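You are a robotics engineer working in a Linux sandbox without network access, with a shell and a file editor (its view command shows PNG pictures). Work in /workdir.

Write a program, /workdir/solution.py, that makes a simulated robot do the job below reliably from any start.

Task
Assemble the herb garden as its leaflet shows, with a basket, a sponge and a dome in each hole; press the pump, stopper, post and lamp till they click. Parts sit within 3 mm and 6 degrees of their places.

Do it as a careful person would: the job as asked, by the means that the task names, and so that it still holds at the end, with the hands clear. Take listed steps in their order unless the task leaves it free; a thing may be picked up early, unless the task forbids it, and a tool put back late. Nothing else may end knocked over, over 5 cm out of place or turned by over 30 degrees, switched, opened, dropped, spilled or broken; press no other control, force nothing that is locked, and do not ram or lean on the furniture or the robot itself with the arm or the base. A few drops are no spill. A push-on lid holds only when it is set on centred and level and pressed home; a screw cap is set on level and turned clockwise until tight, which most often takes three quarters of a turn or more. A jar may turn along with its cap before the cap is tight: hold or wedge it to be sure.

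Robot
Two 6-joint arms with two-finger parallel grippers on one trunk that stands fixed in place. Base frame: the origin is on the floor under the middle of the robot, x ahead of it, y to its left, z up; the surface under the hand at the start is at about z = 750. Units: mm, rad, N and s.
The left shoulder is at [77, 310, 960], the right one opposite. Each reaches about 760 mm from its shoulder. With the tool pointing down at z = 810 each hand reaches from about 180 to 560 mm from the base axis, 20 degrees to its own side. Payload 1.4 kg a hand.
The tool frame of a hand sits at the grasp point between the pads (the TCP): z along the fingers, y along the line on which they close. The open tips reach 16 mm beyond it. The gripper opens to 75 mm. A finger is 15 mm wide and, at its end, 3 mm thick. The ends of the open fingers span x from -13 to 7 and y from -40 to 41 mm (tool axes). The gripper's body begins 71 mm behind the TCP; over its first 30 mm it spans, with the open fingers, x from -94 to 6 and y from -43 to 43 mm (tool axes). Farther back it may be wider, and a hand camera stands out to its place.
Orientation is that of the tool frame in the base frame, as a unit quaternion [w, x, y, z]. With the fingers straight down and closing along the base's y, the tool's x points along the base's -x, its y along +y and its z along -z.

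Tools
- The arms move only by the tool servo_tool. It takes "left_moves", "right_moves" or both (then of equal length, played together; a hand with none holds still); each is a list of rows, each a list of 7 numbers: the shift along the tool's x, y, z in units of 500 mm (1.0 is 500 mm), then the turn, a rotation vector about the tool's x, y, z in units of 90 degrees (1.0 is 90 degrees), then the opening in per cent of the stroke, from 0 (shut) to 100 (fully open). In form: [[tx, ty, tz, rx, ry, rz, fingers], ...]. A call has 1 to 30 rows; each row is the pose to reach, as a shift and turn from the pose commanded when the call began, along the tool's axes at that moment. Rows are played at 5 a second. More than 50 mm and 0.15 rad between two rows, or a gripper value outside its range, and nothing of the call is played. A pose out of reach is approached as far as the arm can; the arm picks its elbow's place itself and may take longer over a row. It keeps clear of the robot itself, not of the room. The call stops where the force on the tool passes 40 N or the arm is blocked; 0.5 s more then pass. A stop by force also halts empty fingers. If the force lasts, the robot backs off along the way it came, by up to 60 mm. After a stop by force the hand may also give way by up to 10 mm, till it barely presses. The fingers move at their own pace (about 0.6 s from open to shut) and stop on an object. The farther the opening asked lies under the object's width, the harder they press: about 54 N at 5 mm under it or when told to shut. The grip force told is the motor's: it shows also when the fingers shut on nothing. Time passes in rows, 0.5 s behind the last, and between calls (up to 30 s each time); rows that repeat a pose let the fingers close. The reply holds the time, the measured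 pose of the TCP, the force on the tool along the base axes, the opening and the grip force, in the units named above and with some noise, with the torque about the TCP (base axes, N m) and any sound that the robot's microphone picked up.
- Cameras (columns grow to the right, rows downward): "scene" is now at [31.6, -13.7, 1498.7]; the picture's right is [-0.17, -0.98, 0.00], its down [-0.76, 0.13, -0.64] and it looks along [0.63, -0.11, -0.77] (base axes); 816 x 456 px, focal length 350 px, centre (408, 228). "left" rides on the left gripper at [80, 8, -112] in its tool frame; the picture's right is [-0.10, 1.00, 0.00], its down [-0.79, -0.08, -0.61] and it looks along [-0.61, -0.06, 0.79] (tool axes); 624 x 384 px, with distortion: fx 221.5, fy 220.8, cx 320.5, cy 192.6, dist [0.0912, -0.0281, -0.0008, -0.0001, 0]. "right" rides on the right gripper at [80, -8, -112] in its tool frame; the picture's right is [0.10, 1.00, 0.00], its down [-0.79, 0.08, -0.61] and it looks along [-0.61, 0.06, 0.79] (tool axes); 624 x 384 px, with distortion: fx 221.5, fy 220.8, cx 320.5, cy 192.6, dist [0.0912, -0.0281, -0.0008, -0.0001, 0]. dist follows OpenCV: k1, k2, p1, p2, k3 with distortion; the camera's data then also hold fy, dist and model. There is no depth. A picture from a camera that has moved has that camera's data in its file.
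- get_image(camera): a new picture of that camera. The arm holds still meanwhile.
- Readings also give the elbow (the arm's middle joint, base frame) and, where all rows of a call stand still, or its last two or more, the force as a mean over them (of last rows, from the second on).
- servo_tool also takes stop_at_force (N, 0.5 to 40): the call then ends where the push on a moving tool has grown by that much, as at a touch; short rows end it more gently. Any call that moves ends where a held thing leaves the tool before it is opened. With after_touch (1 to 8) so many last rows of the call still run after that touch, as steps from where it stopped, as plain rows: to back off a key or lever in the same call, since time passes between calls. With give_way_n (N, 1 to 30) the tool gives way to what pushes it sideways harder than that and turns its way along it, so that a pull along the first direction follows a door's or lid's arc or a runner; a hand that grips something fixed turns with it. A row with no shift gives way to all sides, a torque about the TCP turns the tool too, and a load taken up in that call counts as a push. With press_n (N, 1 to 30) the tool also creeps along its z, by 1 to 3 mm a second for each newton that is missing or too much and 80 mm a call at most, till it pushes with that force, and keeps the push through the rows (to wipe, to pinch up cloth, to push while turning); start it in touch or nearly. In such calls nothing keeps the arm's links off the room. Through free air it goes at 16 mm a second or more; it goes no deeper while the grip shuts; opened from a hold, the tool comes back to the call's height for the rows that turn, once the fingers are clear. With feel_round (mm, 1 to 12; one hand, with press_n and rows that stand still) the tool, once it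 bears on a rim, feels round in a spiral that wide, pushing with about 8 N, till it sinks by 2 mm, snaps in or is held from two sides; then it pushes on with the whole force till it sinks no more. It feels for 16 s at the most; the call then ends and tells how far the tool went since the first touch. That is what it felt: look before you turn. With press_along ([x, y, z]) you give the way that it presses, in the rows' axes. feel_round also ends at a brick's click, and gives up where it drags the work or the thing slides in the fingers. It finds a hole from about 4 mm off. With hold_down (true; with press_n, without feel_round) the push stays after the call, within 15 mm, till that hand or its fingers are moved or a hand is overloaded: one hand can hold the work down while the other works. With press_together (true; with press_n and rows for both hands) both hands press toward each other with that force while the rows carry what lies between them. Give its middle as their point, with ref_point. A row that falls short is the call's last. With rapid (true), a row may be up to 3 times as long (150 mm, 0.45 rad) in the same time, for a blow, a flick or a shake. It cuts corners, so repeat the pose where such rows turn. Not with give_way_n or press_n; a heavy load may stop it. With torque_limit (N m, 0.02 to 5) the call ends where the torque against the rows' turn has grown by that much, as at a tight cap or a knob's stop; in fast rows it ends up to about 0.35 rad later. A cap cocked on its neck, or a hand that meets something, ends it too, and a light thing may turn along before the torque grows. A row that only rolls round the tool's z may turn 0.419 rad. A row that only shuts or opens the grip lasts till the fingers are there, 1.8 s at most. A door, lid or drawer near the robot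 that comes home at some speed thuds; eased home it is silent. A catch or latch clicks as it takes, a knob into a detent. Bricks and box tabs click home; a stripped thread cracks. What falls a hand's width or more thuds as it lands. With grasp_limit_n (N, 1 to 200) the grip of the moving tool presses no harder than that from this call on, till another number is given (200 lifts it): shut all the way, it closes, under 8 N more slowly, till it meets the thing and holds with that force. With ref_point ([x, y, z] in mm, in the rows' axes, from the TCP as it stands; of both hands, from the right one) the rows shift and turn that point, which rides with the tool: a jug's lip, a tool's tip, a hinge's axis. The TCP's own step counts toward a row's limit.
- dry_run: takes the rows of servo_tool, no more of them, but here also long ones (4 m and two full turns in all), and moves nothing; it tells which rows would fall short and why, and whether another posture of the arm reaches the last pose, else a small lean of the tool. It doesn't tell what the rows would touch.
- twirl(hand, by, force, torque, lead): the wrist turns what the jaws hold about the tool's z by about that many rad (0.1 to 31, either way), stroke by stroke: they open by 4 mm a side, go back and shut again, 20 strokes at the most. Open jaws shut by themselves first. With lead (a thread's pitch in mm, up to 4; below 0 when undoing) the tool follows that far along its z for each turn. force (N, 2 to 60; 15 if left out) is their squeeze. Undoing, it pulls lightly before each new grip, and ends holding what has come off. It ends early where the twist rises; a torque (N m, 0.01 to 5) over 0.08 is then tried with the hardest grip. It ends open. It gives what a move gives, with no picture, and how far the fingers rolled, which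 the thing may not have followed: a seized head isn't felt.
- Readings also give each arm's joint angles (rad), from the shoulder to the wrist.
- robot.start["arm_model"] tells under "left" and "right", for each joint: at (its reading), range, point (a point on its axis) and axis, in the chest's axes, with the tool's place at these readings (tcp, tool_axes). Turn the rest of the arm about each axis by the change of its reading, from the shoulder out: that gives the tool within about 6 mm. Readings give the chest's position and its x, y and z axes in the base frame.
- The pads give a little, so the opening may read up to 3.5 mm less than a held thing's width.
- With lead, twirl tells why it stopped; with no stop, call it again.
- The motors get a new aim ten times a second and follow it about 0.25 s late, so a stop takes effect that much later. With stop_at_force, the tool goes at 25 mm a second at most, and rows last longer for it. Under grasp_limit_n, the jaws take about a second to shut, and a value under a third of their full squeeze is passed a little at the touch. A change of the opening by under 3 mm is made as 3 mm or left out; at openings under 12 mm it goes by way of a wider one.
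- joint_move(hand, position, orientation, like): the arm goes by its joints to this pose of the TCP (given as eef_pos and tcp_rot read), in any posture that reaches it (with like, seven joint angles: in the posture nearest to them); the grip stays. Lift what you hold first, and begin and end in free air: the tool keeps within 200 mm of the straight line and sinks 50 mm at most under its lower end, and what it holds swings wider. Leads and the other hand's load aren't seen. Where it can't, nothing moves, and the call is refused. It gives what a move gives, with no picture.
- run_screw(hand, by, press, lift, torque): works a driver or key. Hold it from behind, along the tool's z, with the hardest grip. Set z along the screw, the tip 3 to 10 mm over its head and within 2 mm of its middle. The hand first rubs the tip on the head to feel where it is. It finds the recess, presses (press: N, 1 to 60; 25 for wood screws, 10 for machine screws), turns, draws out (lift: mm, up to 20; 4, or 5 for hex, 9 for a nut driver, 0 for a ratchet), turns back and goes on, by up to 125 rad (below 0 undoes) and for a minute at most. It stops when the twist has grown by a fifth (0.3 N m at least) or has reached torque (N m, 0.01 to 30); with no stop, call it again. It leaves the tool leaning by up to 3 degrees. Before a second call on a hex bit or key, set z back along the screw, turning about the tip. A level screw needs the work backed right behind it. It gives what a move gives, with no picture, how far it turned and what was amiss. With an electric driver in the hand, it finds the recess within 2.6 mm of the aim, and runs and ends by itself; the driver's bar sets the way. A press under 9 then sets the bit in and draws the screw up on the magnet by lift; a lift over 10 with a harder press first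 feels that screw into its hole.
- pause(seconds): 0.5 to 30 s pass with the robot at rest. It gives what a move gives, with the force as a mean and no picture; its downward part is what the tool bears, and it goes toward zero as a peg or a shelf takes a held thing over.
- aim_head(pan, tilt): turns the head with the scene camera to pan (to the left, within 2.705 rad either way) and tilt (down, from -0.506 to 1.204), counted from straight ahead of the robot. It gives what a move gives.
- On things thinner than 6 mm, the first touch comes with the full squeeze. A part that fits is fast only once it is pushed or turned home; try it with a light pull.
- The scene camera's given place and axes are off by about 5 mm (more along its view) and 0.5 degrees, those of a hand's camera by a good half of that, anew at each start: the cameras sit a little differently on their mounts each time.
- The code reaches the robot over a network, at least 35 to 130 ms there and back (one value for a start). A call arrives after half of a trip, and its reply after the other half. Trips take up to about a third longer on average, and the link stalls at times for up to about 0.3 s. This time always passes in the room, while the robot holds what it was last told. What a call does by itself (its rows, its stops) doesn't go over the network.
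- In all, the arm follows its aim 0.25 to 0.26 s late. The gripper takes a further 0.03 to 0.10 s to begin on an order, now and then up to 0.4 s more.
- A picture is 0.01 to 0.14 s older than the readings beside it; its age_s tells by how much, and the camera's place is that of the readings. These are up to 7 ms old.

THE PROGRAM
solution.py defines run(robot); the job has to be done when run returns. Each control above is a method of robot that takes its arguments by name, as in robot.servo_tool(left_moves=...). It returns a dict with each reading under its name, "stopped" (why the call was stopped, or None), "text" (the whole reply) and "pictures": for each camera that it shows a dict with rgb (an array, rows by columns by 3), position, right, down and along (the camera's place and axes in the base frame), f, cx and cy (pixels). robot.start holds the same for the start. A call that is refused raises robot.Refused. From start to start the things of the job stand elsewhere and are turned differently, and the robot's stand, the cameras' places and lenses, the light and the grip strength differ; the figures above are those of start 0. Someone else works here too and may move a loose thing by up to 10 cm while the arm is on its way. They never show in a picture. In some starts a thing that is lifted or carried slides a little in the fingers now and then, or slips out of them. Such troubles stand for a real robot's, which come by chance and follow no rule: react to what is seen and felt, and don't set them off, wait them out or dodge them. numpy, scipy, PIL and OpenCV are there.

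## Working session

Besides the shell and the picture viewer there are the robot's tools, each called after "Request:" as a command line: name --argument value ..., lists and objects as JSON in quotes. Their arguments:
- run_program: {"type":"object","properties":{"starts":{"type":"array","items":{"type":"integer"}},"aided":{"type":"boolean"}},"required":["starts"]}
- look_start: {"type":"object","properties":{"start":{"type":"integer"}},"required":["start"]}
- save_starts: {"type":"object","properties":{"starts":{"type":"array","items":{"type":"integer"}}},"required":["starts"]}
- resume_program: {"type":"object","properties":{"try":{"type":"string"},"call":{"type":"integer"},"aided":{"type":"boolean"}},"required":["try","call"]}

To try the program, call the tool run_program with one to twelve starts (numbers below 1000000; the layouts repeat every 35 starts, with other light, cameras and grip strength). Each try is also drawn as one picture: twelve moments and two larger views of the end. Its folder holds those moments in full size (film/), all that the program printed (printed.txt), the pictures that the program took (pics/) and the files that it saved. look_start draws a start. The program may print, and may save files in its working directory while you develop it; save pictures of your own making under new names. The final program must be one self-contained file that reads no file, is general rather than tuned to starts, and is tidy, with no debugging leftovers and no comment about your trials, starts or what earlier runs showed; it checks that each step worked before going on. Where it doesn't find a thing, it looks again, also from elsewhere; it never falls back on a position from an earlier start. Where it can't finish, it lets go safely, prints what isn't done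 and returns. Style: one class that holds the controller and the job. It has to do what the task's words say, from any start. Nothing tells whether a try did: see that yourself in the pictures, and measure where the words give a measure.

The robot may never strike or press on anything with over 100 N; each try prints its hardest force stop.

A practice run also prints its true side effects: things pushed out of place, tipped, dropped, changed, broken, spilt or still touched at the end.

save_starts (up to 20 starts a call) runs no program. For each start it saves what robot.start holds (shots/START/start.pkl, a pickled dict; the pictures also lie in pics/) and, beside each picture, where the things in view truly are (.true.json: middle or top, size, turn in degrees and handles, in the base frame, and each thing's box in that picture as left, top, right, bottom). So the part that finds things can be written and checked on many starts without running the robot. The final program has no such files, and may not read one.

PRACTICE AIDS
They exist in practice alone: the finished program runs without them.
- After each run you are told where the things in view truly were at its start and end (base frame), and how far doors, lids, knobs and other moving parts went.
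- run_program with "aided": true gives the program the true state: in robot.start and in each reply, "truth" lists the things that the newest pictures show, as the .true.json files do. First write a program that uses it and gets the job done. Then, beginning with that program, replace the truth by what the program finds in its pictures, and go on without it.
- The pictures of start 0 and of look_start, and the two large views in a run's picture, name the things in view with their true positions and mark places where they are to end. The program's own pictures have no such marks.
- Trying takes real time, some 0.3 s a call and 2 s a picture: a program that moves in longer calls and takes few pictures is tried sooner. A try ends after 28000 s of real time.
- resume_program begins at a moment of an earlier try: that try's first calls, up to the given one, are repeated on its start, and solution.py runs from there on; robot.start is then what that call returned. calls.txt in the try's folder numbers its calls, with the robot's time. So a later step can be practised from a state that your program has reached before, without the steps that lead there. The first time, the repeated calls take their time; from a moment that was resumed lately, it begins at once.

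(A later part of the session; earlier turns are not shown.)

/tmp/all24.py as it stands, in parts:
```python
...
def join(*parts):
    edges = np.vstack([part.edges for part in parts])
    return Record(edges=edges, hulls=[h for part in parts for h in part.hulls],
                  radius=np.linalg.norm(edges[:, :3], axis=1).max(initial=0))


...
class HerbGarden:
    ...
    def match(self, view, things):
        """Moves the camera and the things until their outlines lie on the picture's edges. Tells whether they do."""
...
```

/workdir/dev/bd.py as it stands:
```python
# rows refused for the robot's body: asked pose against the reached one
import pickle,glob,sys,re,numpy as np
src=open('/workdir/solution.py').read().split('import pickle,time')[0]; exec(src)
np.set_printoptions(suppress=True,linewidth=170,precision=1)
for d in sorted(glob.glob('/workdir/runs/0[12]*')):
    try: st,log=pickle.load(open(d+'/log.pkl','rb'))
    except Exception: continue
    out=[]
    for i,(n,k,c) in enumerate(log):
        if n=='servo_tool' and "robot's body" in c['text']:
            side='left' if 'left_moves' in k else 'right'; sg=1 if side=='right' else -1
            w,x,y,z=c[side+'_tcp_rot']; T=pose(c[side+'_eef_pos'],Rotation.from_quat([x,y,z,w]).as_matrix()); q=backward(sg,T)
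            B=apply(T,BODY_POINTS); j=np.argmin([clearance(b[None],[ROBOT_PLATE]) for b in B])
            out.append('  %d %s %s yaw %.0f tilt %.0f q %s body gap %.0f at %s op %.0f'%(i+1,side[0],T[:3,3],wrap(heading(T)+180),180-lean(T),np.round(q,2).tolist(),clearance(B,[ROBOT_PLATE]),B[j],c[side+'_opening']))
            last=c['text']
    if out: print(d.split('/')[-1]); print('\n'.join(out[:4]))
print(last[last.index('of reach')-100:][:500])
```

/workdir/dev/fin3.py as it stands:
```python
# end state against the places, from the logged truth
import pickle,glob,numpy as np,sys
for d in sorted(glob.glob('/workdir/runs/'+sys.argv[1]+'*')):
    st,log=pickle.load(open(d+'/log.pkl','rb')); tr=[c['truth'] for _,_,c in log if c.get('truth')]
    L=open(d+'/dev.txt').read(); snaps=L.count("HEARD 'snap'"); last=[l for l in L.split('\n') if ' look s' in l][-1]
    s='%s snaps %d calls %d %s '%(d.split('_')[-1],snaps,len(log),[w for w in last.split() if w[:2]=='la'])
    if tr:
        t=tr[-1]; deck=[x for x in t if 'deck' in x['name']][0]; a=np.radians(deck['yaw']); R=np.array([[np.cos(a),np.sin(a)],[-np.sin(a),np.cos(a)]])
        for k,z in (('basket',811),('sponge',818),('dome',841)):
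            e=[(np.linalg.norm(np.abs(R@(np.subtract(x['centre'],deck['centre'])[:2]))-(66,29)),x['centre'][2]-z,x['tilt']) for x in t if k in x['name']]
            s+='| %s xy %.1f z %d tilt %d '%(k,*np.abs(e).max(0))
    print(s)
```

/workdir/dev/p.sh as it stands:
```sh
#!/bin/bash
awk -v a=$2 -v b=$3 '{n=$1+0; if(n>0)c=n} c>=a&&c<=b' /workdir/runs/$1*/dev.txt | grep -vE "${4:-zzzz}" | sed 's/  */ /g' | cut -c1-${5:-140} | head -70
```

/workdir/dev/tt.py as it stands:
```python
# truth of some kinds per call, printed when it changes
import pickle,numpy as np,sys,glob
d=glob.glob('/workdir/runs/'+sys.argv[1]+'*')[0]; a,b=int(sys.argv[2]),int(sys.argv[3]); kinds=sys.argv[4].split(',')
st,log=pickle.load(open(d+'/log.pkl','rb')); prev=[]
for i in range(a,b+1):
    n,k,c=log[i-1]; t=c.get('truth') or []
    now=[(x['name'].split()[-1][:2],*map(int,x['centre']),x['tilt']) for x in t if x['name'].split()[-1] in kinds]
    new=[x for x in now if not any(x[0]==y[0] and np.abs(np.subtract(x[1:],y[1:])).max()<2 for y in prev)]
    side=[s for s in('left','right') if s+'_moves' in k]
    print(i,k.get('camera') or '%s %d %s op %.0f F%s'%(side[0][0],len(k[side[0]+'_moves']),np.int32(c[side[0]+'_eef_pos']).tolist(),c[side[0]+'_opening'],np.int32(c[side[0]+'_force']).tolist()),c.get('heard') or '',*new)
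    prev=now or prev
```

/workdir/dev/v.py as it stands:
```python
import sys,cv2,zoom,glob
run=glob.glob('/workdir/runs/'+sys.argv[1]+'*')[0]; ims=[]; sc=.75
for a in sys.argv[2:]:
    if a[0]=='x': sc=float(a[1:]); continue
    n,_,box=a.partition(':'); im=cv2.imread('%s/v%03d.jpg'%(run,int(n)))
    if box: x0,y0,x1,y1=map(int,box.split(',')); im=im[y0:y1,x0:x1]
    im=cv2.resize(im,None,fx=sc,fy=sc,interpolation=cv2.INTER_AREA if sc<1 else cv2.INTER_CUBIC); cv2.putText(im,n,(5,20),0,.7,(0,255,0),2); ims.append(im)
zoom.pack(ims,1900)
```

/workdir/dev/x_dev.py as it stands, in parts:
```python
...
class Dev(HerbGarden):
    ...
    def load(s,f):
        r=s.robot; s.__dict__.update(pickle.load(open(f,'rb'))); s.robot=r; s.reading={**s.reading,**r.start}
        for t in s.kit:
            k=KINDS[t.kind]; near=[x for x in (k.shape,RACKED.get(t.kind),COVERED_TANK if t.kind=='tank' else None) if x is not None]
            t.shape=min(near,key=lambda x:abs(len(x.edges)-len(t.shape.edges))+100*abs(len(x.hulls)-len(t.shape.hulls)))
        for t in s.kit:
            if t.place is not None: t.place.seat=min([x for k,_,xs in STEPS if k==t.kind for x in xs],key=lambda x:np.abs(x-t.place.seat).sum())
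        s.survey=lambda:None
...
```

View /workdir/dev/m.png

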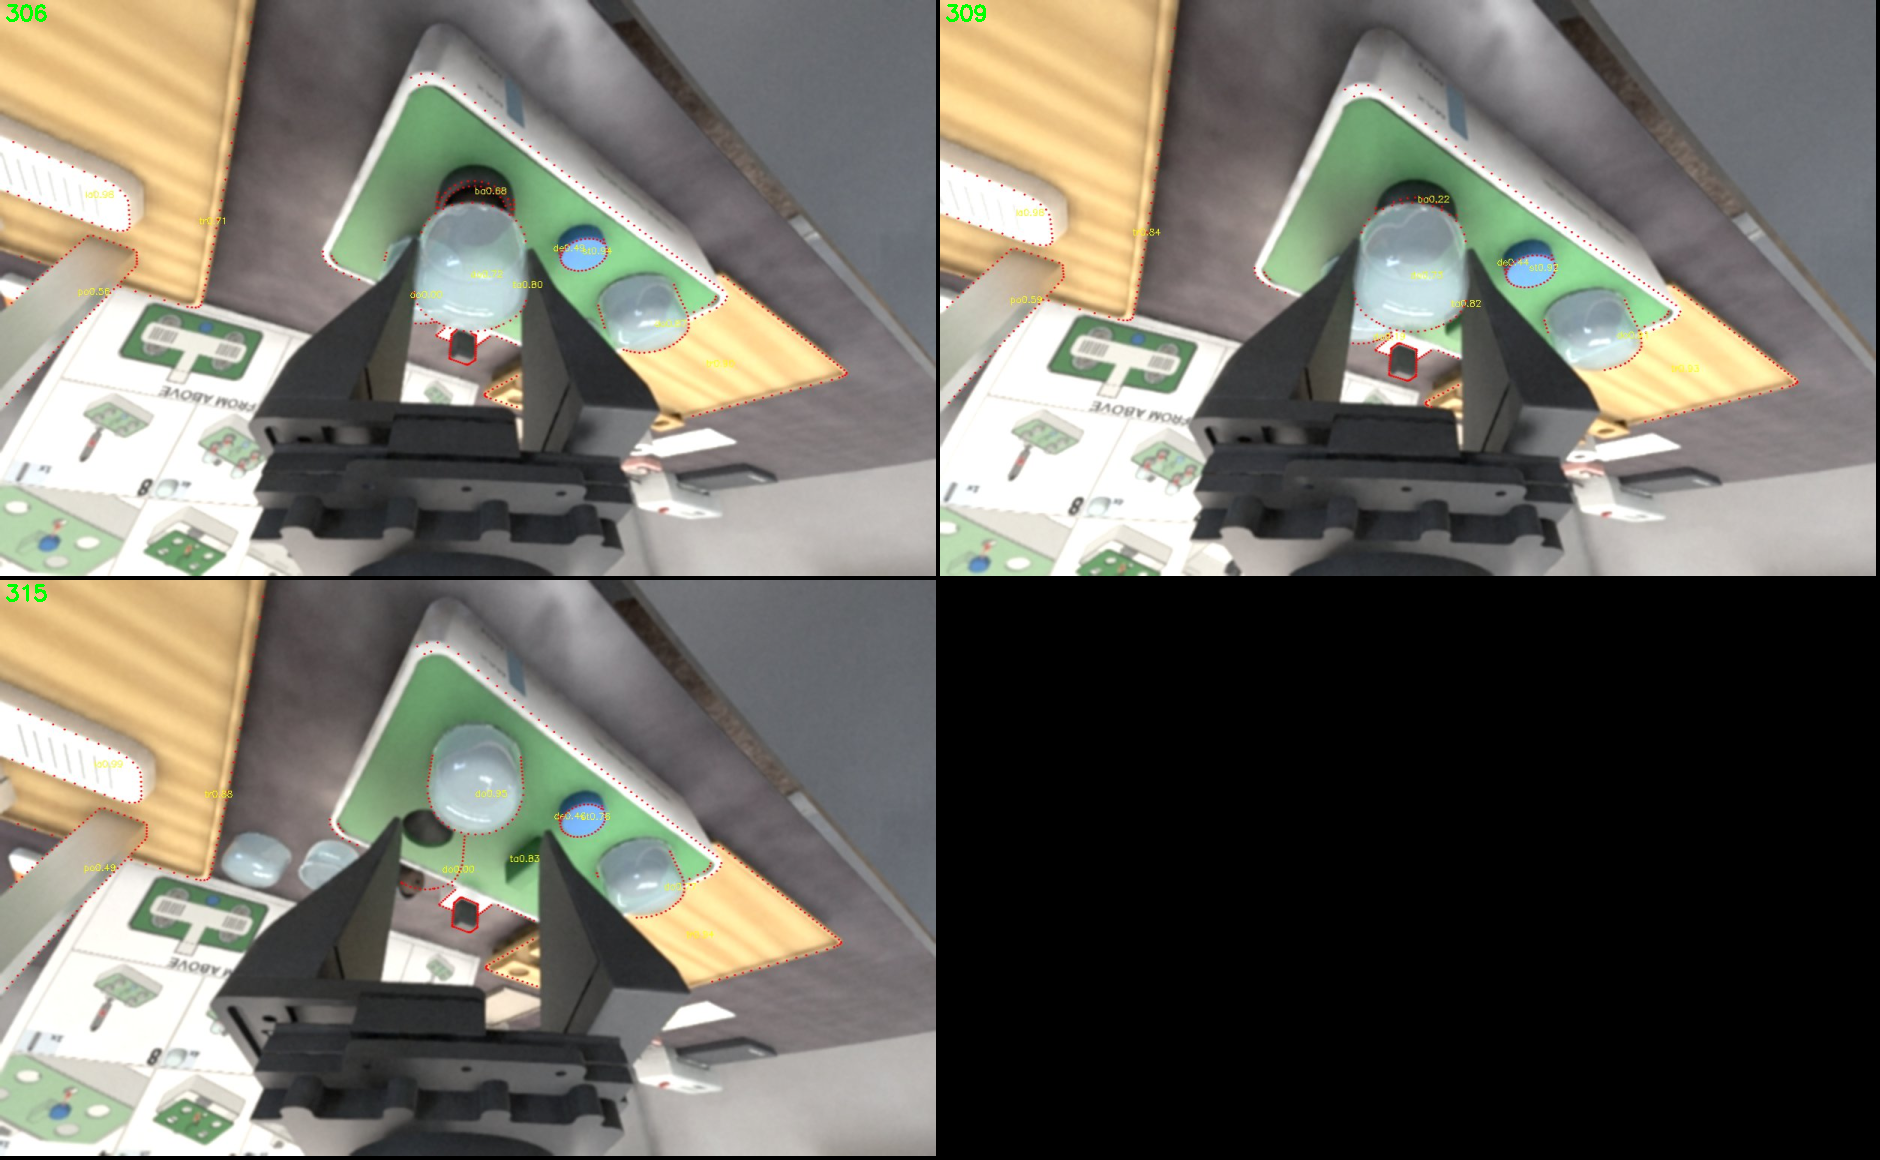

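```bash
cd /workdir/dev; cat > jump.py <<'E'
# seated parts that jump or turn with no hand on them
import pickle,glob,sys,re,numpy as np
for d in sorted(glob.glob('/workdir/runs/'+sys.argv[1]+'*')):
    st,log=pickle.load(open(d+'/log.pkl','rb')); prev=None; out=[]; hands=[]
    notes={}
    for l in open(d+'/dev.txt'):
        m=re.match(r' *(\d+) (\w+( \d+)?)',l)
        if m: notes.setdefault(int(m[1]),m[2])
    for i,(n,k,c) in enumerate(log):
        t=c.get('truth')
        if 'left_eef_pos' in c: hands=hands[-2:]+[np.array(c['left_eef_pos']),np.array(c['right_eef_pos'])]
        if not t: continue
        S={'basket':811,'sponge':818,'dome':841}; kind=lambda x:x['name'].split()[-1]
        if prev:
            tank=[x for x in t if kind(x)=='tank']; old=[x for x in prev if kind(x)=='tank']
            seated=[x for x in prev if kind(x) in S and abs(x['centre'][2]-S[kind(x)])<=1 and x['tilt']<2]; ev=[]
            if tank and old and abs(tank[0]['yaw']-old[0]['yaw'])<2:
                for x in seated:
                    same=[y for y in t if kind(y)==kind(x)]
                    if len(same)<4 or min(np.linalg.norm((h-x['centre'])[:2])+max(0,h[2]-880) for h in hands)<30: continue
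                    y=min(same,key=lambda y:np.linalg.norm(np.subtract(y['centre'],x['centre']))); m=np.linalg.norm(np.subtract(y['centre'],x['centre'])); a=abs((y['yaw']-x['yaw']+180)%360-180)
                    if m>2.5 or a>4 or y['tilt']>2: ev.append('%s %.0fmm %d°'%(kind(x)[:2],m,a))
            if ev: out.append('%d(%s,%d domes): %s'%(i+1,notes.get(i+1,''),sum(kind(x)=='dome' for x in seated),', '.join(ev[:3])))
        prev=t
    if out: print(d.split('/')[-1][:3],d[-3:],' | '.join(out[:4]))
E
python3 jump.py '0[12]'
```

```text
Traceback (most recent call last):
  File "/workdir/dev/jump.py", line 6, in <module>
    for l in open(d+'/dev.txt'):
             ~~~~^^^^^^^^^^^^^^
FileNotFoundError: [Errno 2] No such file or directory: '/workdir/runs/010_start1/dev.txt'
```

```bash
cd /workdir/dev; python3 jump.py '01[7-9]'; python3 jump.py '02'
```

```text
018 105 224(in 10,0 domes): ba 3mm 8°, ba 7mm 5°
018 109 287(in 1,1 domes): sp 3mm 2°, do 3mm 3°, ba 2mm 16°
018 116 475(in 5,4 domes): ba 3mm 0°
019 123 201(in 10,0 domes): ba 1mm 10°, ba 34mm 31° | 398(in 5,4 domes): do 4mm 0°, ba 3mm 0°, do 3mm 0°
019 125 410(in 5,4 domes): sp 3mm 0°, do 3mm 0°, ba 3mm 0°
019 126 333(,4 domes): ba 3mm 0°, sp 3mm 0°, do 6mm 0°
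019 128 263(,0 domes): sp 1mm 10°, ba 1mm 5°, sp 2mm 11°
021 131 368(in 5,4 domes): do 3mm 0°, sp 3mm 0°, sp 3mm 0°
021 135 393(HEARD,4 domes): sp 2mm 8° | 415(in 5,4 domes): do 3mm 0°, ba 3mm 0°, do 3mm 0° | 416(press 4,2 domes): do 3mm 0°
022 129 388(HEARD,4 domes): sp 2mm 11°
022 132 567(in 5,4 domes): ba 3mm 0°, sp 3mm 0°, do 4mm 0°
022 141 163(,0 domes): ba 2mm 30°, ba 3mm 12° | 388(HEARD,4 domes): do 5mm 0°, ba 4mm 0°, sp 4mm 1°
022 142 380(in 5,4 domes): do 3mm 0°, do 4mm 0°, do 3mm 0° | 381(press 4,2 domes): do 3mm 0°
022 143 399(press 19,4 domes): do 3mm 0°, ba 3mm 0°, sp 3mm 0°
022 144 448(in 5,4 domes): ba 3mm 0°, do 3mm 0°, sp 3mm 0° | 449(press 4,2 domes): sp 3mm 0°
022 146 212(,0 domes): sp 2mm 6°, ba 1mm 8°, ba 0mm 7°
023 151 236(,0 domes): sp 3mm 10°, ba 2mm 26°
023 153 183(,0 domes): ba 2mm 15°, ba 2mm 22°
023 156 358(HEARD,4 domes): do 59mm 91°, ba 1mm 15°, sp 3mm 22°
024 159 362(,4 domes): sp 1mm 106°, do 58mm 1°, ba 1mm 48°
024 162 310(in 2,3 domes): ba 26mm 15°, sp 28mm 18°, do 57mm 8° | 483(,2 domes): ba 8mm 8°, sp 7mm 9°, do 10mm 7° | 542(,1 domes): ba 3mm 1°, sp 4mm 2°, do 4mm 0°
```

```bash
cd /workdir/dev; python3 - <<'E'
import pickle,numpy as np
for r,i in (('022_start141',163),('022_start146',212),('023_start151',236),('023_start153',183),('019_start128',263),('019_start123',201)):
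    st,log=pickle.load(open('/workdir/runs/%s/log.pkl'%r,'rb')); print(r)
    for j in (i-2,i-1,i,i+1):
        n,k,c=log[j-1]; t=c.get('truth') or []
        side=[s for s in('left','right') if s+'_moves' in k]
        print('  ',j,k.get('camera') or '%s %d %s op %.0f F%s'%(side[0][0],len(k[side[0]+'_moves']),np.int32(c[side[0]+'_eef_pos']).tolist(),c[side[0]+'_opening'],np.int32(c[side[0]+'_force']).tolist()),
          *['%s%s'%(x['name'].split()[-1][0],str((*map(int,x['centre']),x['tilt'],int(x['yaw']))).replace(' ','')) for x in t if j in(i-1,i) and x['name'].split()[-1] in('basket','sponge','deck') and x['centre'][2]>805])
E
```

```text
022_start141
   161 l 4 [383, -99, 842] op 39 F[-2, 3, 1]
   162 l 3 [383, -100, 845] op 39 F[2, -3, 0] d(353,-169,831,0,-91) b(385,-105,819,1,-132) b(323,-234,811,0,-132) b(381,-234,811,0,-118)
   163 l 2 [383, -100, 845] op 54 F[-1, 1, -1] d(354,-169,831,0,-91) b(383,-103,811,0,-100) b(323,-234,813,5,-102) b(383,-236,811,0,-106)
   164 l 6 [383, -100, 884] op 54 F[0, 0, -3]
022_start146
   210 l 4 [352, -105, 865] op 24 F[0, 0, 2]
   211 l 3 [352, -106, 866] op 24 F[3, -5, 0] d(383,-171,831,0,-90) b(411,-105,811,0,-123) s(412,-106,818,0,-121) b(353,-104,811,0,-134) s(354,-105,831,1,-136) b(353,-237,811,0,-121) b(411,-237,811,0,-120)
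   212 l 2 [351, -105, 865] op 39 F[-1, 1, -1] d(382,-172,831,0,-90) b(411,-105,811,0,-126) s(410,-106,818,0,-115) b(353,-106,811,0,-124) s(354,-106,818,0,-110) b(352,-238,811,0,-129) b(411,-237,811,0,-113)
   213 l 6 [351, -106, 905] op 39 F[3, -2, -2]
023_start151
   234 r 4 [409, -235, 870] op 23 F[0, 0, 2]
   235 r 3 [409, -234, 871] op 23 F[-1, -1, 0] d(388,-169,831,0,-90) b(417,-103,811,0,-123) s(418,-104,818,0,-121) b(360,-104,811,0,-134) s(359,-105,818,0,-118) b(358,-234,811,0,-121) b(417,-236,811,0,-122) s(415,-236,832,1,-110)
   236 r 2 [410, -234, 871] op 38 F[0, 0, 0] d(388,-170,831,0,-90) b(418,-103,811,0,-124) s(419,-103,818,0,-121) b(360,-103,811,0,-135) s(360,-102,818,0,-128) b(359,-236,811,0,-147) b(417,-235,811,0,-126) s(416,-234,818,1,-100)
   237 r 5 [411, -234, 911] op 38 F[1, 0, -3]
023_start153
   181 l 4 [261, -43, 840] op 39 F[0, -1, 5]
   182 l 3 [261, -43, 841] op 39 F[0, 2, 0] d(289,-119,831,0,-90) b(317,-53,811,0,-151) b(260,-53,818,1,-134) b(261,-186,811,0,-150) b(319,-186,811,0,-104)
   183 l 2 [260, -43, 841] op 54 F[0, 0, 0] d(289,-118,831,0,-90) b(317,-52,811,0,-152) b(260,-53,811,0,-158) b(261,-184,811,0,-135) b(319,-184,811,0,-82)
   184 l 5 [261, -42, 881] op 54 F[0, 0, -2]
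019_start128
   261 r 4 [296, -130, 857] op 21 F[0, 0, 1]
   262 r 3 [296, -131, 857] op 21 F[-3, 0, 0] d(280,-67,831,0,-91) b(310,-1,811,0,-136) s(310,0,818,0,-136) b(252,0,811,0,132) s(252,1,818,0,-136) b(307,-134,811,0,-136) b(250,-132,811,0,-121) s(305,-135,826,0,-106)
   263 r 2 [299, -127, 861] op 36 F[0, -1, 0] d(281,-67,831,0,-91) b(312,-1,811,0,-140) s(311,-1,818,0,-146) b(253,0,811,0,127) s(254,0,818,0,-147) b(309,-134,811,0,-127) b(251,-133,811,0,-131) s(308,-134,818,0,-106)
   264 r 6 [300, -127, 903] op 36 F[4, 1, 0]
019_start123
   199 left
   200 l 3 [355, -55, 883] op 23 F[-3, 5, 0] d(333,-124,831,0,-90) b(362,-57,811,0,-136) s(360,-55,853,1,-134) b(303,-57,811,0,-136) b(304,-190,811,0,-134) b(362,-189,811,0,-119)
   201 l 4 [355, -56, 859] op 23 F[0, 1, 2] d(333,-124,831,0,-90) b(361,-58,811,0,-130) s(360,-55,828,1,-135) b(304,-57,811,0,-146) b(303,-190,811,0,-131) b(356,-169,838,73,-88)
   202 l 3 [356, -56, 859] op 24 F[1, 0, 0]
```

```bash
cd /workdir/dev; python3 tt.py 024_start158 246 256 sponge; ./p.sh 024_start158 236 283 'true|discover| look [rs]' 130 | head -36; python3 v.py 024_start158 $(ls ../runs/024_start158/ | grep -E '^v2(5[4-9]|6[0-9]|7[0-2])' | head -4 | tr -dc '0-9\n' | tr '\n' ' ') x0.7
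```

```text
246 l 28 [470, 126, 872] op 47 F[0, 0, -1]  ('sp', 359, -57, 818, 0) ('sp', 300, -58, 818, 0) ('sp', 478, 129, 802, 0) ('sp', 360, -190, 818, 0)
247 left 
248 l 5 [472, 129, 836] op 47 F[0, 0, 2] 
249 l 2 [471, 130, 832] op 47 F[-3, 0, 1] 
250 l 2 [471, 130, 832] op 24 F[-2, 0, 0] 
251 l 6 [471, 130, 872] op 24 F[0, 1, -1]  ('sp', 478, 129, 840, 2)
252 left 
253 l 28 [459, 54, 958] op 0 F[1, 0, 0]  ('sp', 428, 179, 804, 146)
254 l 3 [459, 54, 958] op 0 F[0, 0, 0] 
255 l 2 [459, 54, 958] op 15 F[0, 0, 0] 
256 l 5 [412, 82, 963] op 75 F[0, 0, 0] 
238 hover r [ 0.2 -0.8 -0.6 | -0.1 0.0 -0.4] F [-0.5 -1.1 -0.4] op 23.4 ERR [ 1.2 -0. -0.5]
239 in 36 r [ -0.2 0.2 34.7 | 0.0 0.1 0.2] F [ 0.1 -0.2 1.9] op 23.4 ERR [ 0.9 0.9 -0.2]
240 in 13 r [ -0.4 -1.3 12.2 | -0.2 0.1 -0.1] F [ 1.4 -0.5 1.6] op 23.4 ERR [ 1.7 0.6 -0.8]
244 seated sponge 0.64 -> 0.64 [ 0. -0. -0.] [0. 0. 0.] aside 0.9
244 PLAN sponge left at [478.4 127.1 774. ] to [ 301.7 -188.6 790.1] yaw -29 -> -60 tilt 36 36 aside 0 0.2s
247 look l [ -0.9 -1.3 0.6 | -0.2 0.0 -0.1] ta77 de25 po30 ba68
247 confirm sponge 0.66
249 down l [ -1.1 0.4 -1.4 | 0.1 -0.2 -0.2] F [-3.7 0.5 1.9] op 47.3 
252 look l [ -0.5 -0.2 -0.1 | 0.0 0.0 -0.0] held [ 0.3 0.2 0.3 | -0.2 -0.2 0.1] 0.58 w[-0.4 0. -0.7] ta79 de28 ba68 sp57
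253 STOP stopped in row 7 (left hand): the held thing left the tool; the commanded pose is now the measured one
253 SETBACK the sponge slipped out of the fingers
257 look l [ 1.1 0.8 0.4 | -0.0 -0.2 0.1] ta81 de75 st93 do27 ba69 ba77 ba87 ba80 sp72 sp83 sp68
257 find sponge none
260 find sponge none
263 look l [ 1.1 -1.6 0.4 | -0.1 -0.2 0.0] ta78 de88 st95 ba69 ba75 ba83 ba75 sp83 sp89 sp71
263 find sponge none
266 find sponge 0.56 [349.6 -68. 824. ] -0/0
266 PLAN sponge right at [349.6 -68. 824. ] to [ 302.2 -189.2 790.1] yaw 90 -> 30 tilt 0 0 aside 0 0.1s
268 confirm sponge 0.19
268 find sponge 0.56 [359.4 -74. 824. ] -0/0
271 confirm sponge 0.54
272 down r [ 0.9 0.3 0.3 | 0.1 -0.1 -0.0] F [0.1 0. 1.5] op 46.9 
273 SETBACK the fingers missed the sponge
276 PLAN sponge right at [360.6 -73.7 824. ] to [ 302. -189. 790.1] yaw -30 -> 0 tilt 0 0 aside 0 0.1s
278 confirm sponge 0.04
278 find sponge 0.58 [297.6 -54.5 824. ] -0/0
278 SETBACK the sponge is not where it was
280 PLAN sponge right at [297.6 -54.5 824. ] to [ 301.9 -189.1 790.1] yaw 45 -> 60 tilt 0 0 aside 0 0.0s
282 confirm sponge 0.12
282 find sponge 0.55 [291.2 -69.5 824. ] -0/0
282 SETBACK the sponge is not where it was
```

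View /workdir/dev/m.png

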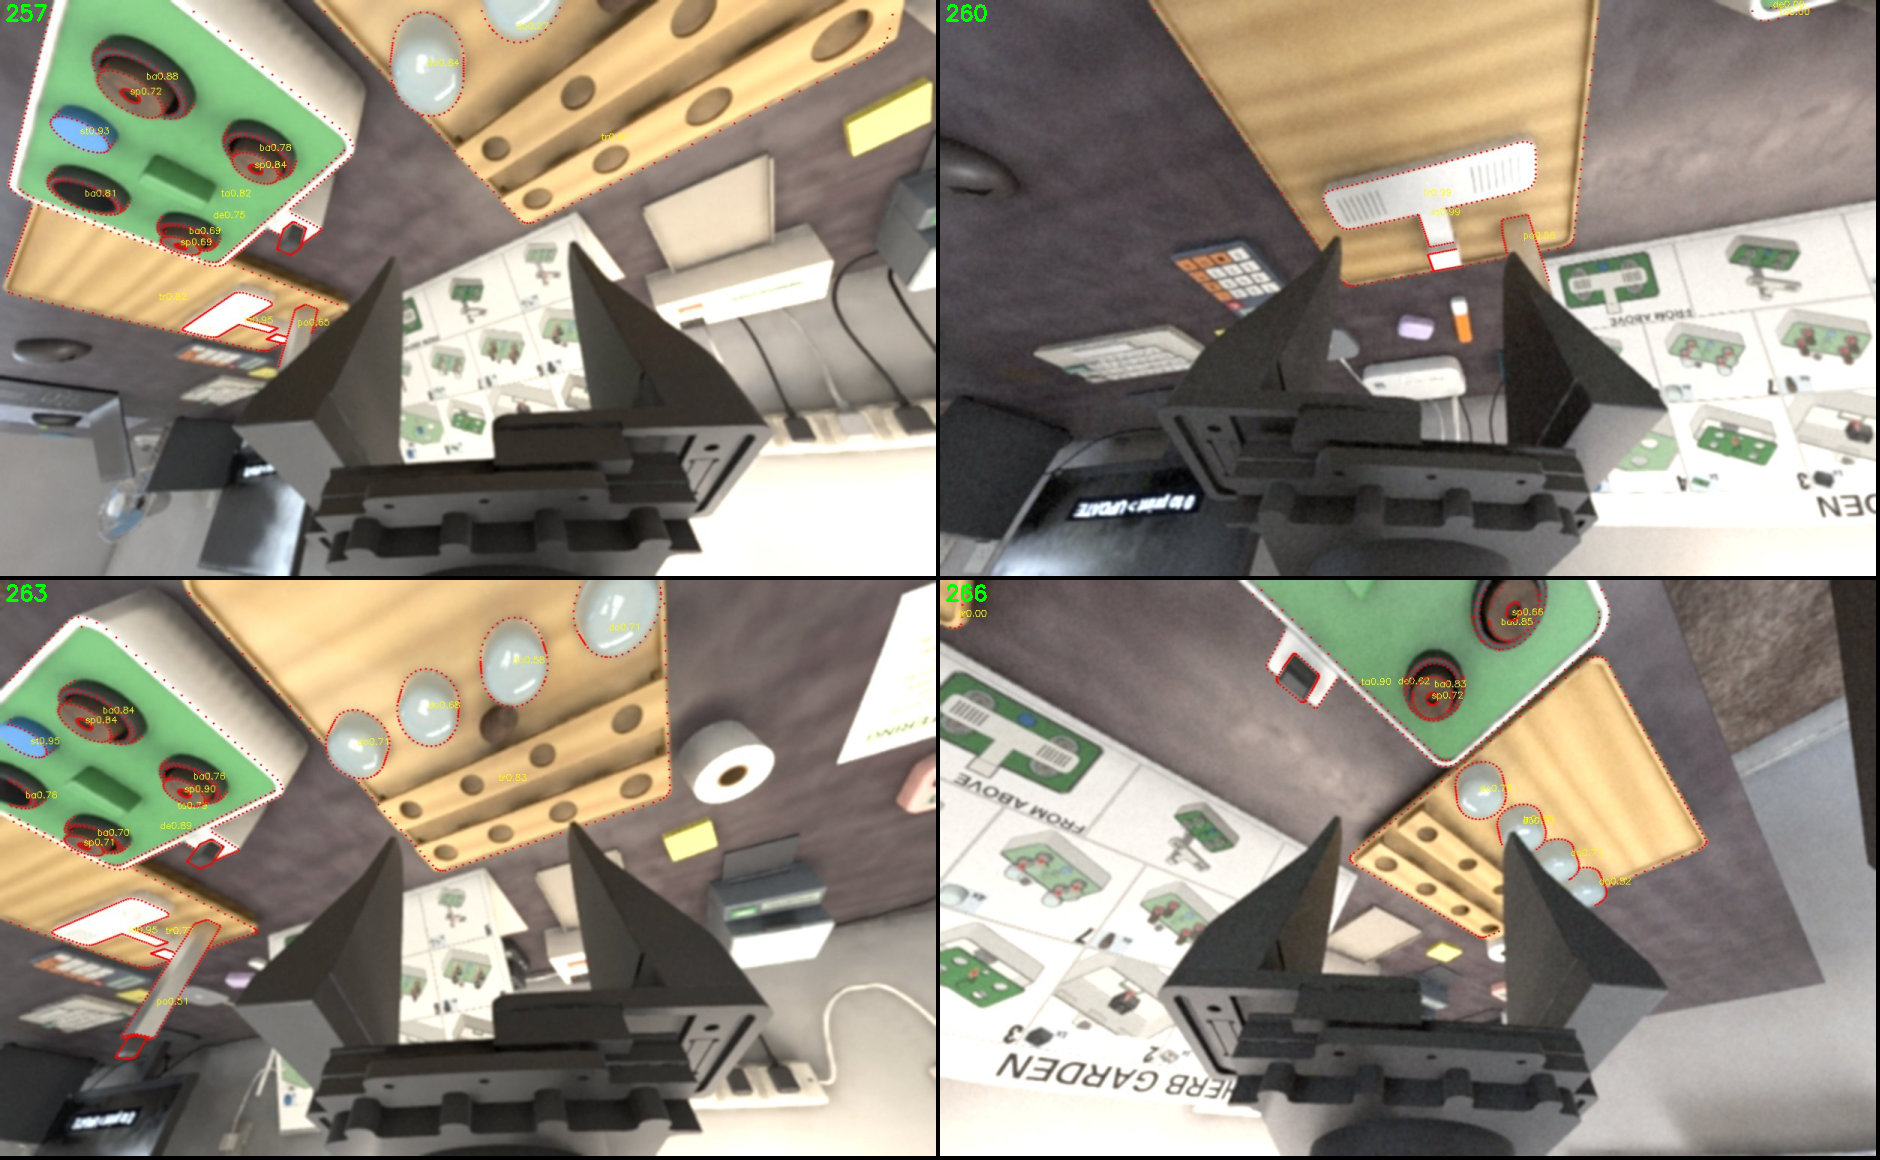

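```bash
cd /workdir/dev; cat so.py | head -30; python3 so.py 0 2>&1 | tail -20
```

```text
import pickle,glob,sys,numpy as np
for run,call,kind,side in (('019_start118',217,'sponge','left'),('019_start125',35,'pump','left'),('019_start126',325,'post','right')):
    st,log=pickle.load(open('/workdir/runs/'+run+'/log.pkl','rb'))
    for j in range(call-4,call+1):
        n,k,c=log[j]
        if n!='servo_tool': continue
        h=np.array(c[side+'_eef_pos']); t=min([x for x in c['truth'] if kind in x['name']],key=lambda x:np.linalg.norm(h-x['centre']))
        print(run[-3:],j+1,len(k[side+'_moves']),c['time_s'],h,c[side+'_opening'],t['centre'],t['tilt'])
118 215 6 451.0 [425.6 202.  829.6] 47.0 [428.0, 200.0, 802.0] 0
118 216 2 453.6 [424.5 202.3 827.6] 23.2 [428.0, 200.0, 802.0] 0
118 217 5 456.4 [425.1 203.3 869. ] 0.0 [428.0, 199.0, 802.0] 0
118 218 3 457.6 [425.1 203.3 869.1] 0.0 [428.0, 199.0, 802.0] 0
125 32 2 90.6 [268.3 144.1 801.2] 41.3 [270.0, 146.0, 795.0] 0
125 33 6 92.4 [268.2 143.9 840.4] 41.3 [270.0, 146.0, 833.0] 0
125 35 24 94.8 [287.5 105.2 897. ] 0.0 [272.0, 145.0, 795.0] 0
125 36 3 96.0 [287.5 105.3 897. ] 0.0 [272.0, 145.0, 795.0] 0
126 322 6 666.3 [ 546.2 -413.2  900.7] 46.7 [548.0, -415.0, 865.0] 0
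126 323 2 667.4 [ 545.  -413.6  895. ] 46.7 [548.0, -415.0, 865.0] 0
126 324 2 668.6 [ 545.  -413.7  895. ] 26.2 [548.0, -415.0, 865.0] 0
126 325 5 670.2 [ 543.7 -413.7  930.3] 26.2 [542.0, -416.0, 872.0] 1
```

```bash
cd /workdir/dev; cat > so.py <<'E'
import pickle,glob,sys,re,numpy as np,os
n=0
for d in sorted(glob.glob('/workdir/runs/0[12]*')):
    if not os.path.exists(d+'/dev.txt'): continue
    n+=1
    for l in open(d+'/dev.txt'):
        m=re.match(r' *(\d+) SETBACK the (\w+) slipped',l)
        if m:
            st,log=pickle.load(open(d+'/log.pkl','rb')); i=int(m[1]); kind=m[2]; o=''
            if i>len(log): continue
            c=log[i-1][2]; side='left' if 'left_moves' in log[i-1][1] else 'right'; h=np.array(c[side+'_eef_pos'])
            before=[x for x in log[i-2][2].get('truth',[]) if kind in x['name']]; after=[x for x in c.get('truth',[]) if kind in x['name']]
            a=[x for x in before if x not in after]; b=[x for x in after if x not in before]
            print(d[-12:],i,kind,'rows',len(log[i-1][1][side+'_moves']),re.findall(r'row \d+',c['stopped'] or ''),np.int32(h),[(x['centre'],x['tilt']) for x in a[:1]],[(x['centre'],x['tilt']) for x in b[:1]])
print(n)
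E
python3 so.py; ./p.sh 024_start162 353 440 'true|discover| look |hover|REFIT' 120 | head -50
```

```text
019_start118 217 sponge rows 5 ['row 5'] [425 203 869] [([428.0, 200.0, 802.0], 0)] [([428.0, 199.0, 802.0], 0)]
019_start125 35 pump rows 24 ['row 5'] [287 105 897] [([270.0, 146.0, 833.0], 0)] [([272.0, 145.0, 795.0], 0)]
019_start125 268 dome rows 5 [] [352 326 837] [([352.0, 325.0, 792.0], 1)] [([354.0, 324.0, 795.0], 9)]
021_start135 34 pump rows 23 ['row 4'] [332   1 893] [([321.0, 42.0, 832.0], 0)] [([321.0, 40.0, 795.0], 0)]
022_start144 230 sponge rows 6 ['row 6'] [471  30 876] [([478.0, 29.0, 802.0], 0)] [([479.0, 29.0, 802.0], 0)]
024_start158 253 sponge rows 28 ['row 7'] [459  54 958] [([478.0, 129.0, 840.0], 2)] [([428.0, 179.0, 804.0], 146)]
024_start162 60 deck rows 6 ['row 6'] [ 299 -397  836] [([298.0, -394.0, 787.0], 0)] [([299.0, -395.0, 787.0], 0)]
024_start162 516 dome rows 30 ['row 17'] [ 471 -140  950] [([269.0, -18.0, 869.0], 166)] [([406.0, -122.0, 841.0], 180)]
024_start163 68 deck rows 6 ['row 6'] [ 284 -401  836] [([284.0, -397.0, 788.0], 0)] [([285.0, -397.0, 787.0], 0)]
87
356 confirm dome 0.07
356 find dome none
356 SETBACK the dome is not where it was
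362 seated dome 0.09 -> 0.09 [ 0. -0. 0.] [0. 0. 0.] aside 0.0
364 seated dome 0.14 -> 0.14 [ 0. -0. 0.] [0. 0. 0.] aside 1.3
366 find dome 0.92 [ 494.6 -231.7 750. ] 0/0
366 PLAN dome right at [ 312.5 -133.8 823.2] to [314.6 -2.3 823.2] yaw -16 -> 16 tilt 0 0 aside 0 0.1s
368 confirm dome 0.01
368 find dome none
368 SETBACK the dome is not where it was
374 seated dome 0.17 -> 0.17 [-0. 0. -0.] [0. 0. 0.] aside 0.5
376 find dome 0.86 [ 463.6 -173.3 750. ] -0/0
376 PLAN dome right at [ 463.6 -173.3 750. ] to [314.7 -1.5 823.2] yaw -30 -> 17 tilt 0 0 aside 0 0.6s
378 confirm dome 0.43
380 confirm dome 0.44
382 down r [ 0.6 0.2 -1.4 | 0.0 -0.3 -0.1] F [ 0.6 -0.2 1.9] op 70.0 
390 in 2 r [ 1.3 1.7 15.2 | 0.6 -0.6 0.1] F [0.4 0.5 7.2] op 46.5 ERR [ 7. 2.6 -0.1]
395 in 2 r [ 0.7 0.0 13.2 | 0.4 -0.3 0.2] F [-3.6 -2. 6.1] op 46.5 ERR [ 7.2 2.1 -2.2]
402 in 2 r [ -0.6 0.3 12.6 | 0.1 -0.1 0.0] F [1.1 1.1 5.1] op 46.2 ERR [ 7.5 2.6 -3.8]
410 in 2 r [ 5.2 4.5 13.4 | 1.3 -1.3 0.2] F [-1.8 -2.1 7.3] op 46.2 ERR [10.7 3.3 -2.1]
419 in 2 r [ 6.6 5.7 15.3 | 1.4 -2.1 0.0] F [-0.6 -0.6 8.6] op 45.9 ERR [12.6 4.7 0.8]
428 in 2 r [ 7.9 6.7 15.8 | 1.8 -2.4 -0.6] F [-1.1 -1.1 7.6] op 45.5 ERR [16.4 6.8 0.3]
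435 STOP stopped in row 12 (right hand): the arm was blocked (hand on something outside); the commanded pose is now the 
435 SETBACK stopped in row 12 (right hand): the arm was blocked (hand on something outside); the commanded pose is now t
```

```bash
cd /workdir/dev; python3 bd.py | grep -A3 024_; ./p.sh 024_start132 25 60 'true|discover| look |hover|REFIT' 120 | head -20; grep -c "PRESS post\|PRESS lamp" ../runs/024*/dev.txt | tr '\n' ' ' | sed 's#../runs/024_start##g; s#/dev.txt##g'; python3 fin3.py 024
```

```text
024_start132
  33 r [217.1  55.8 828. ] yaw 89 tilt 3 q [1.18, 0.68, 1.52, 0.9, 1.53, -0.37] body gap 30 at [175.2  47.  893.4] op 71
024_start162
  482 r [297.2  13.4 859.3] yaw 22 tilt 46 q [1.05, 0.2, 2.28, -0.02, 2.0, 0.5] body gap 56 at [201.5  17.6 936.3] op 45
  485 r [295.6   6.4 860.5] yaw 23 tilt 47 q [1.06, 0.18, 2.3, -0.03, 2.04, 0.5] body gap 53 at [198.1  12.7 935.1] op 45
  490 r [290.9   7.4 860.5] yaw 23 tilt 46 q [1.07, 0.17, 2.31, -0.03, 2.02, 0.49] body gap 49 at [194.1  11.4 936.2] op 45
 27 confirm tank 0.76
 27 PLAN pump right at [216. 49.4 774. ] to [ 268.2 -159.8 756. ] yaw 89 -> 90 tilt 0 0 aside -8 0.2s
 30 confirm pump 0.75
 32 confirm pump 0.70
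 33 REACH can: row 3 (row 3: the arm would meet the robot's body; short by 9.0 mm and 0.0 rad) right joints allow a turn
 33 SETBACK a pose is out of reach
 36 PLAN pump left at [215.6 48.1 774. ] to [ 268.3 -161. 756. ] yaw -91 -> -90 tilt 30 30 aside 0 0.7s
 40 confirm pump 0.60
 41 down l [ -1.9 0.6 -1.0 | 0.1 0.3 0.0] F [ 0.2 -0.5 2.2] op 55.1 
 59 in -2 l [ 1.1 -2.2 4.2 | -0.7 -0.4 0.1] F [-0.1 0.7 2.5] op 31.1 ERR [-0.1 -0.9 -1.3]
132:0 133:0 143:0 149:0 151:1 156:0 158:0 159:0 160:0 161:0 162:0 163:0 start132 snaps 4 calls 461 ['la96'] | basket xy 1.4 z 0 tilt 0 | sponge xy 2.0 z 0 tilt 0 | dome xy 2.0 z 0 tilt 0 
start133 snaps 4 calls 403 ['la98'] | basket xy 1.0 z 0 tilt 0 | sponge xy 1.9 z 0 tilt 0 | dome xy 2.2 z 0 tilt 0 
start143 snaps 4 calls 407 ['la98'] | basket xy 1.3 z 0 tilt 0 | sponge xy 1.3 z 0 tilt 0 | dome xy 2.1 z 0 tilt 0 
start149 snaps 4 calls 398 ['la94'] | basket xy 1.1 z 0 tilt 0 | sponge xy 1.7 z 0 tilt 0 | dome xy 1.3 z 0 tilt 0 
start151 snaps 4 calls 459 ['la98'] | basket xy 1.3 z 0 tilt 0 | sponge xy 2.2 z 0 tilt 0 | dome xy 2.6 z 0 tilt 0 
start156 snaps 4 calls 400 ['la98'] | basket xy 1.3 z 0 tilt 0 | sponge xy 1.9 z 0 tilt 0 | dome xy 2.6 z 0 tilt 0 
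start158 snaps 2 calls 308 [] | basket xy 1.3 z 0 tilt 0 | sponge xy 245.7 z 14 tilt 146 | dome xy 332.4 z 49 tilt 0 
start159 snaps 3 calls 392 [] | basket xy 1.3 z 0 tilt 0 | sponge xy 2.2 z 0 tilt 0 | dome xy 444.0 z 141 tilt 109 
start160 snaps 4 calls 406 ['la97'] | basket xy 1.0 z 0 tilt 0 | sponge xy 1.0 z 0 tilt 0 | dome xy 1.7 z 0 tilt 0 
start161 snaps 4 calls 389 ['la95'] | basket xy 1.3 z 0 tilt 0 | sponge xy 2.2 z 0 tilt 0 | dome xy 1.9 z 0 tilt 0 
start162 snaps 3 calls 558 [] | basket xy 2.0 z 0 tilt 0 | sponge xy 106.7 z 51 tilt 75 | dome xy 227.1 z 73 tilt 180 
start163 snaps 4 calls 390 ['la98'] | basket xy 1.0 z 0 tilt 0 | sponge xy 1.4 z 0 tilt 0 | dome xy 2.0 z 0 tilt 0 
```

```bash
cd /workdir; ls; ls src dev | head -120; wc -l src/*
```

```text
dev
pics
runs
shots
solution.py
src
src_old1
src_old2
src_old3
src_old4
src_old5
start0
dev:
ab.py
b2.py
b3.py
b4.py
b5.py
b6.py
base0.py
bd.py
build.py
bundle.py
c1.pkl
c1.py
c2.pkl
c2.py
c3.pkl
c3.py
cache.py
calib.py
cam.py
col.py
cp.py
cq.py
d122.py
d2.py
de.py
e.py
e1.py
e2.py
ed.py
f1.py
fin.pkl
fin.py
fin2.py
fin3.py
fr.pkl
fr.py
fr2.py
held.pkl
ins.py
jump.py
kin.py
lay.py
lib.py
m.png
m1.png
m1.py
mc.py
mc2.py
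mont.py
mv.py
mv2.py
o1.txt
o2.txt
p.sh
pd.py
pf_basket.png
pf_basket.txt
pf_dome.png
pf_dome.txt
pf_sponge.png
pf_sponge.txt
pf_stopper.png
pf_stopper.txt
post.pkl
pp.py
prof.py
prof2.py
q1.py
q2.py
q3.py
q4.py
rc.pkl
rc.py
reach1.py
refits.py
resume.json
s.py
sh.py
sheet0.png
sheet1.png
sheet2.png
slides.py
so.py
sp.py
sq.py
sq2.py
t1.py
t2.py
t3.py
t4.py
t5.py
t6.py
tab.py
th.py
th2.py
th3.py
tilt.py
top.py
tp.py
tp2.py
tr.py
tr2.py
tt.py
v.py
vis.py
w1.py
w2.py
why.py
x_1.py
x_2.py
x_collect.py
x_dev.py
x_r.py
z1.py
zoom.py

src:
a_geometry.py
b_shapes.py
  114 src/a_geometry.py
   84 src/b_shapes.py
  160 src/c_camera.py
  152 src/d_kit.py
  441 src/e_see.py
  143 src/f_move.py
  521 src/g_hands.py
    4 src/z_run.py
 1619 total
```

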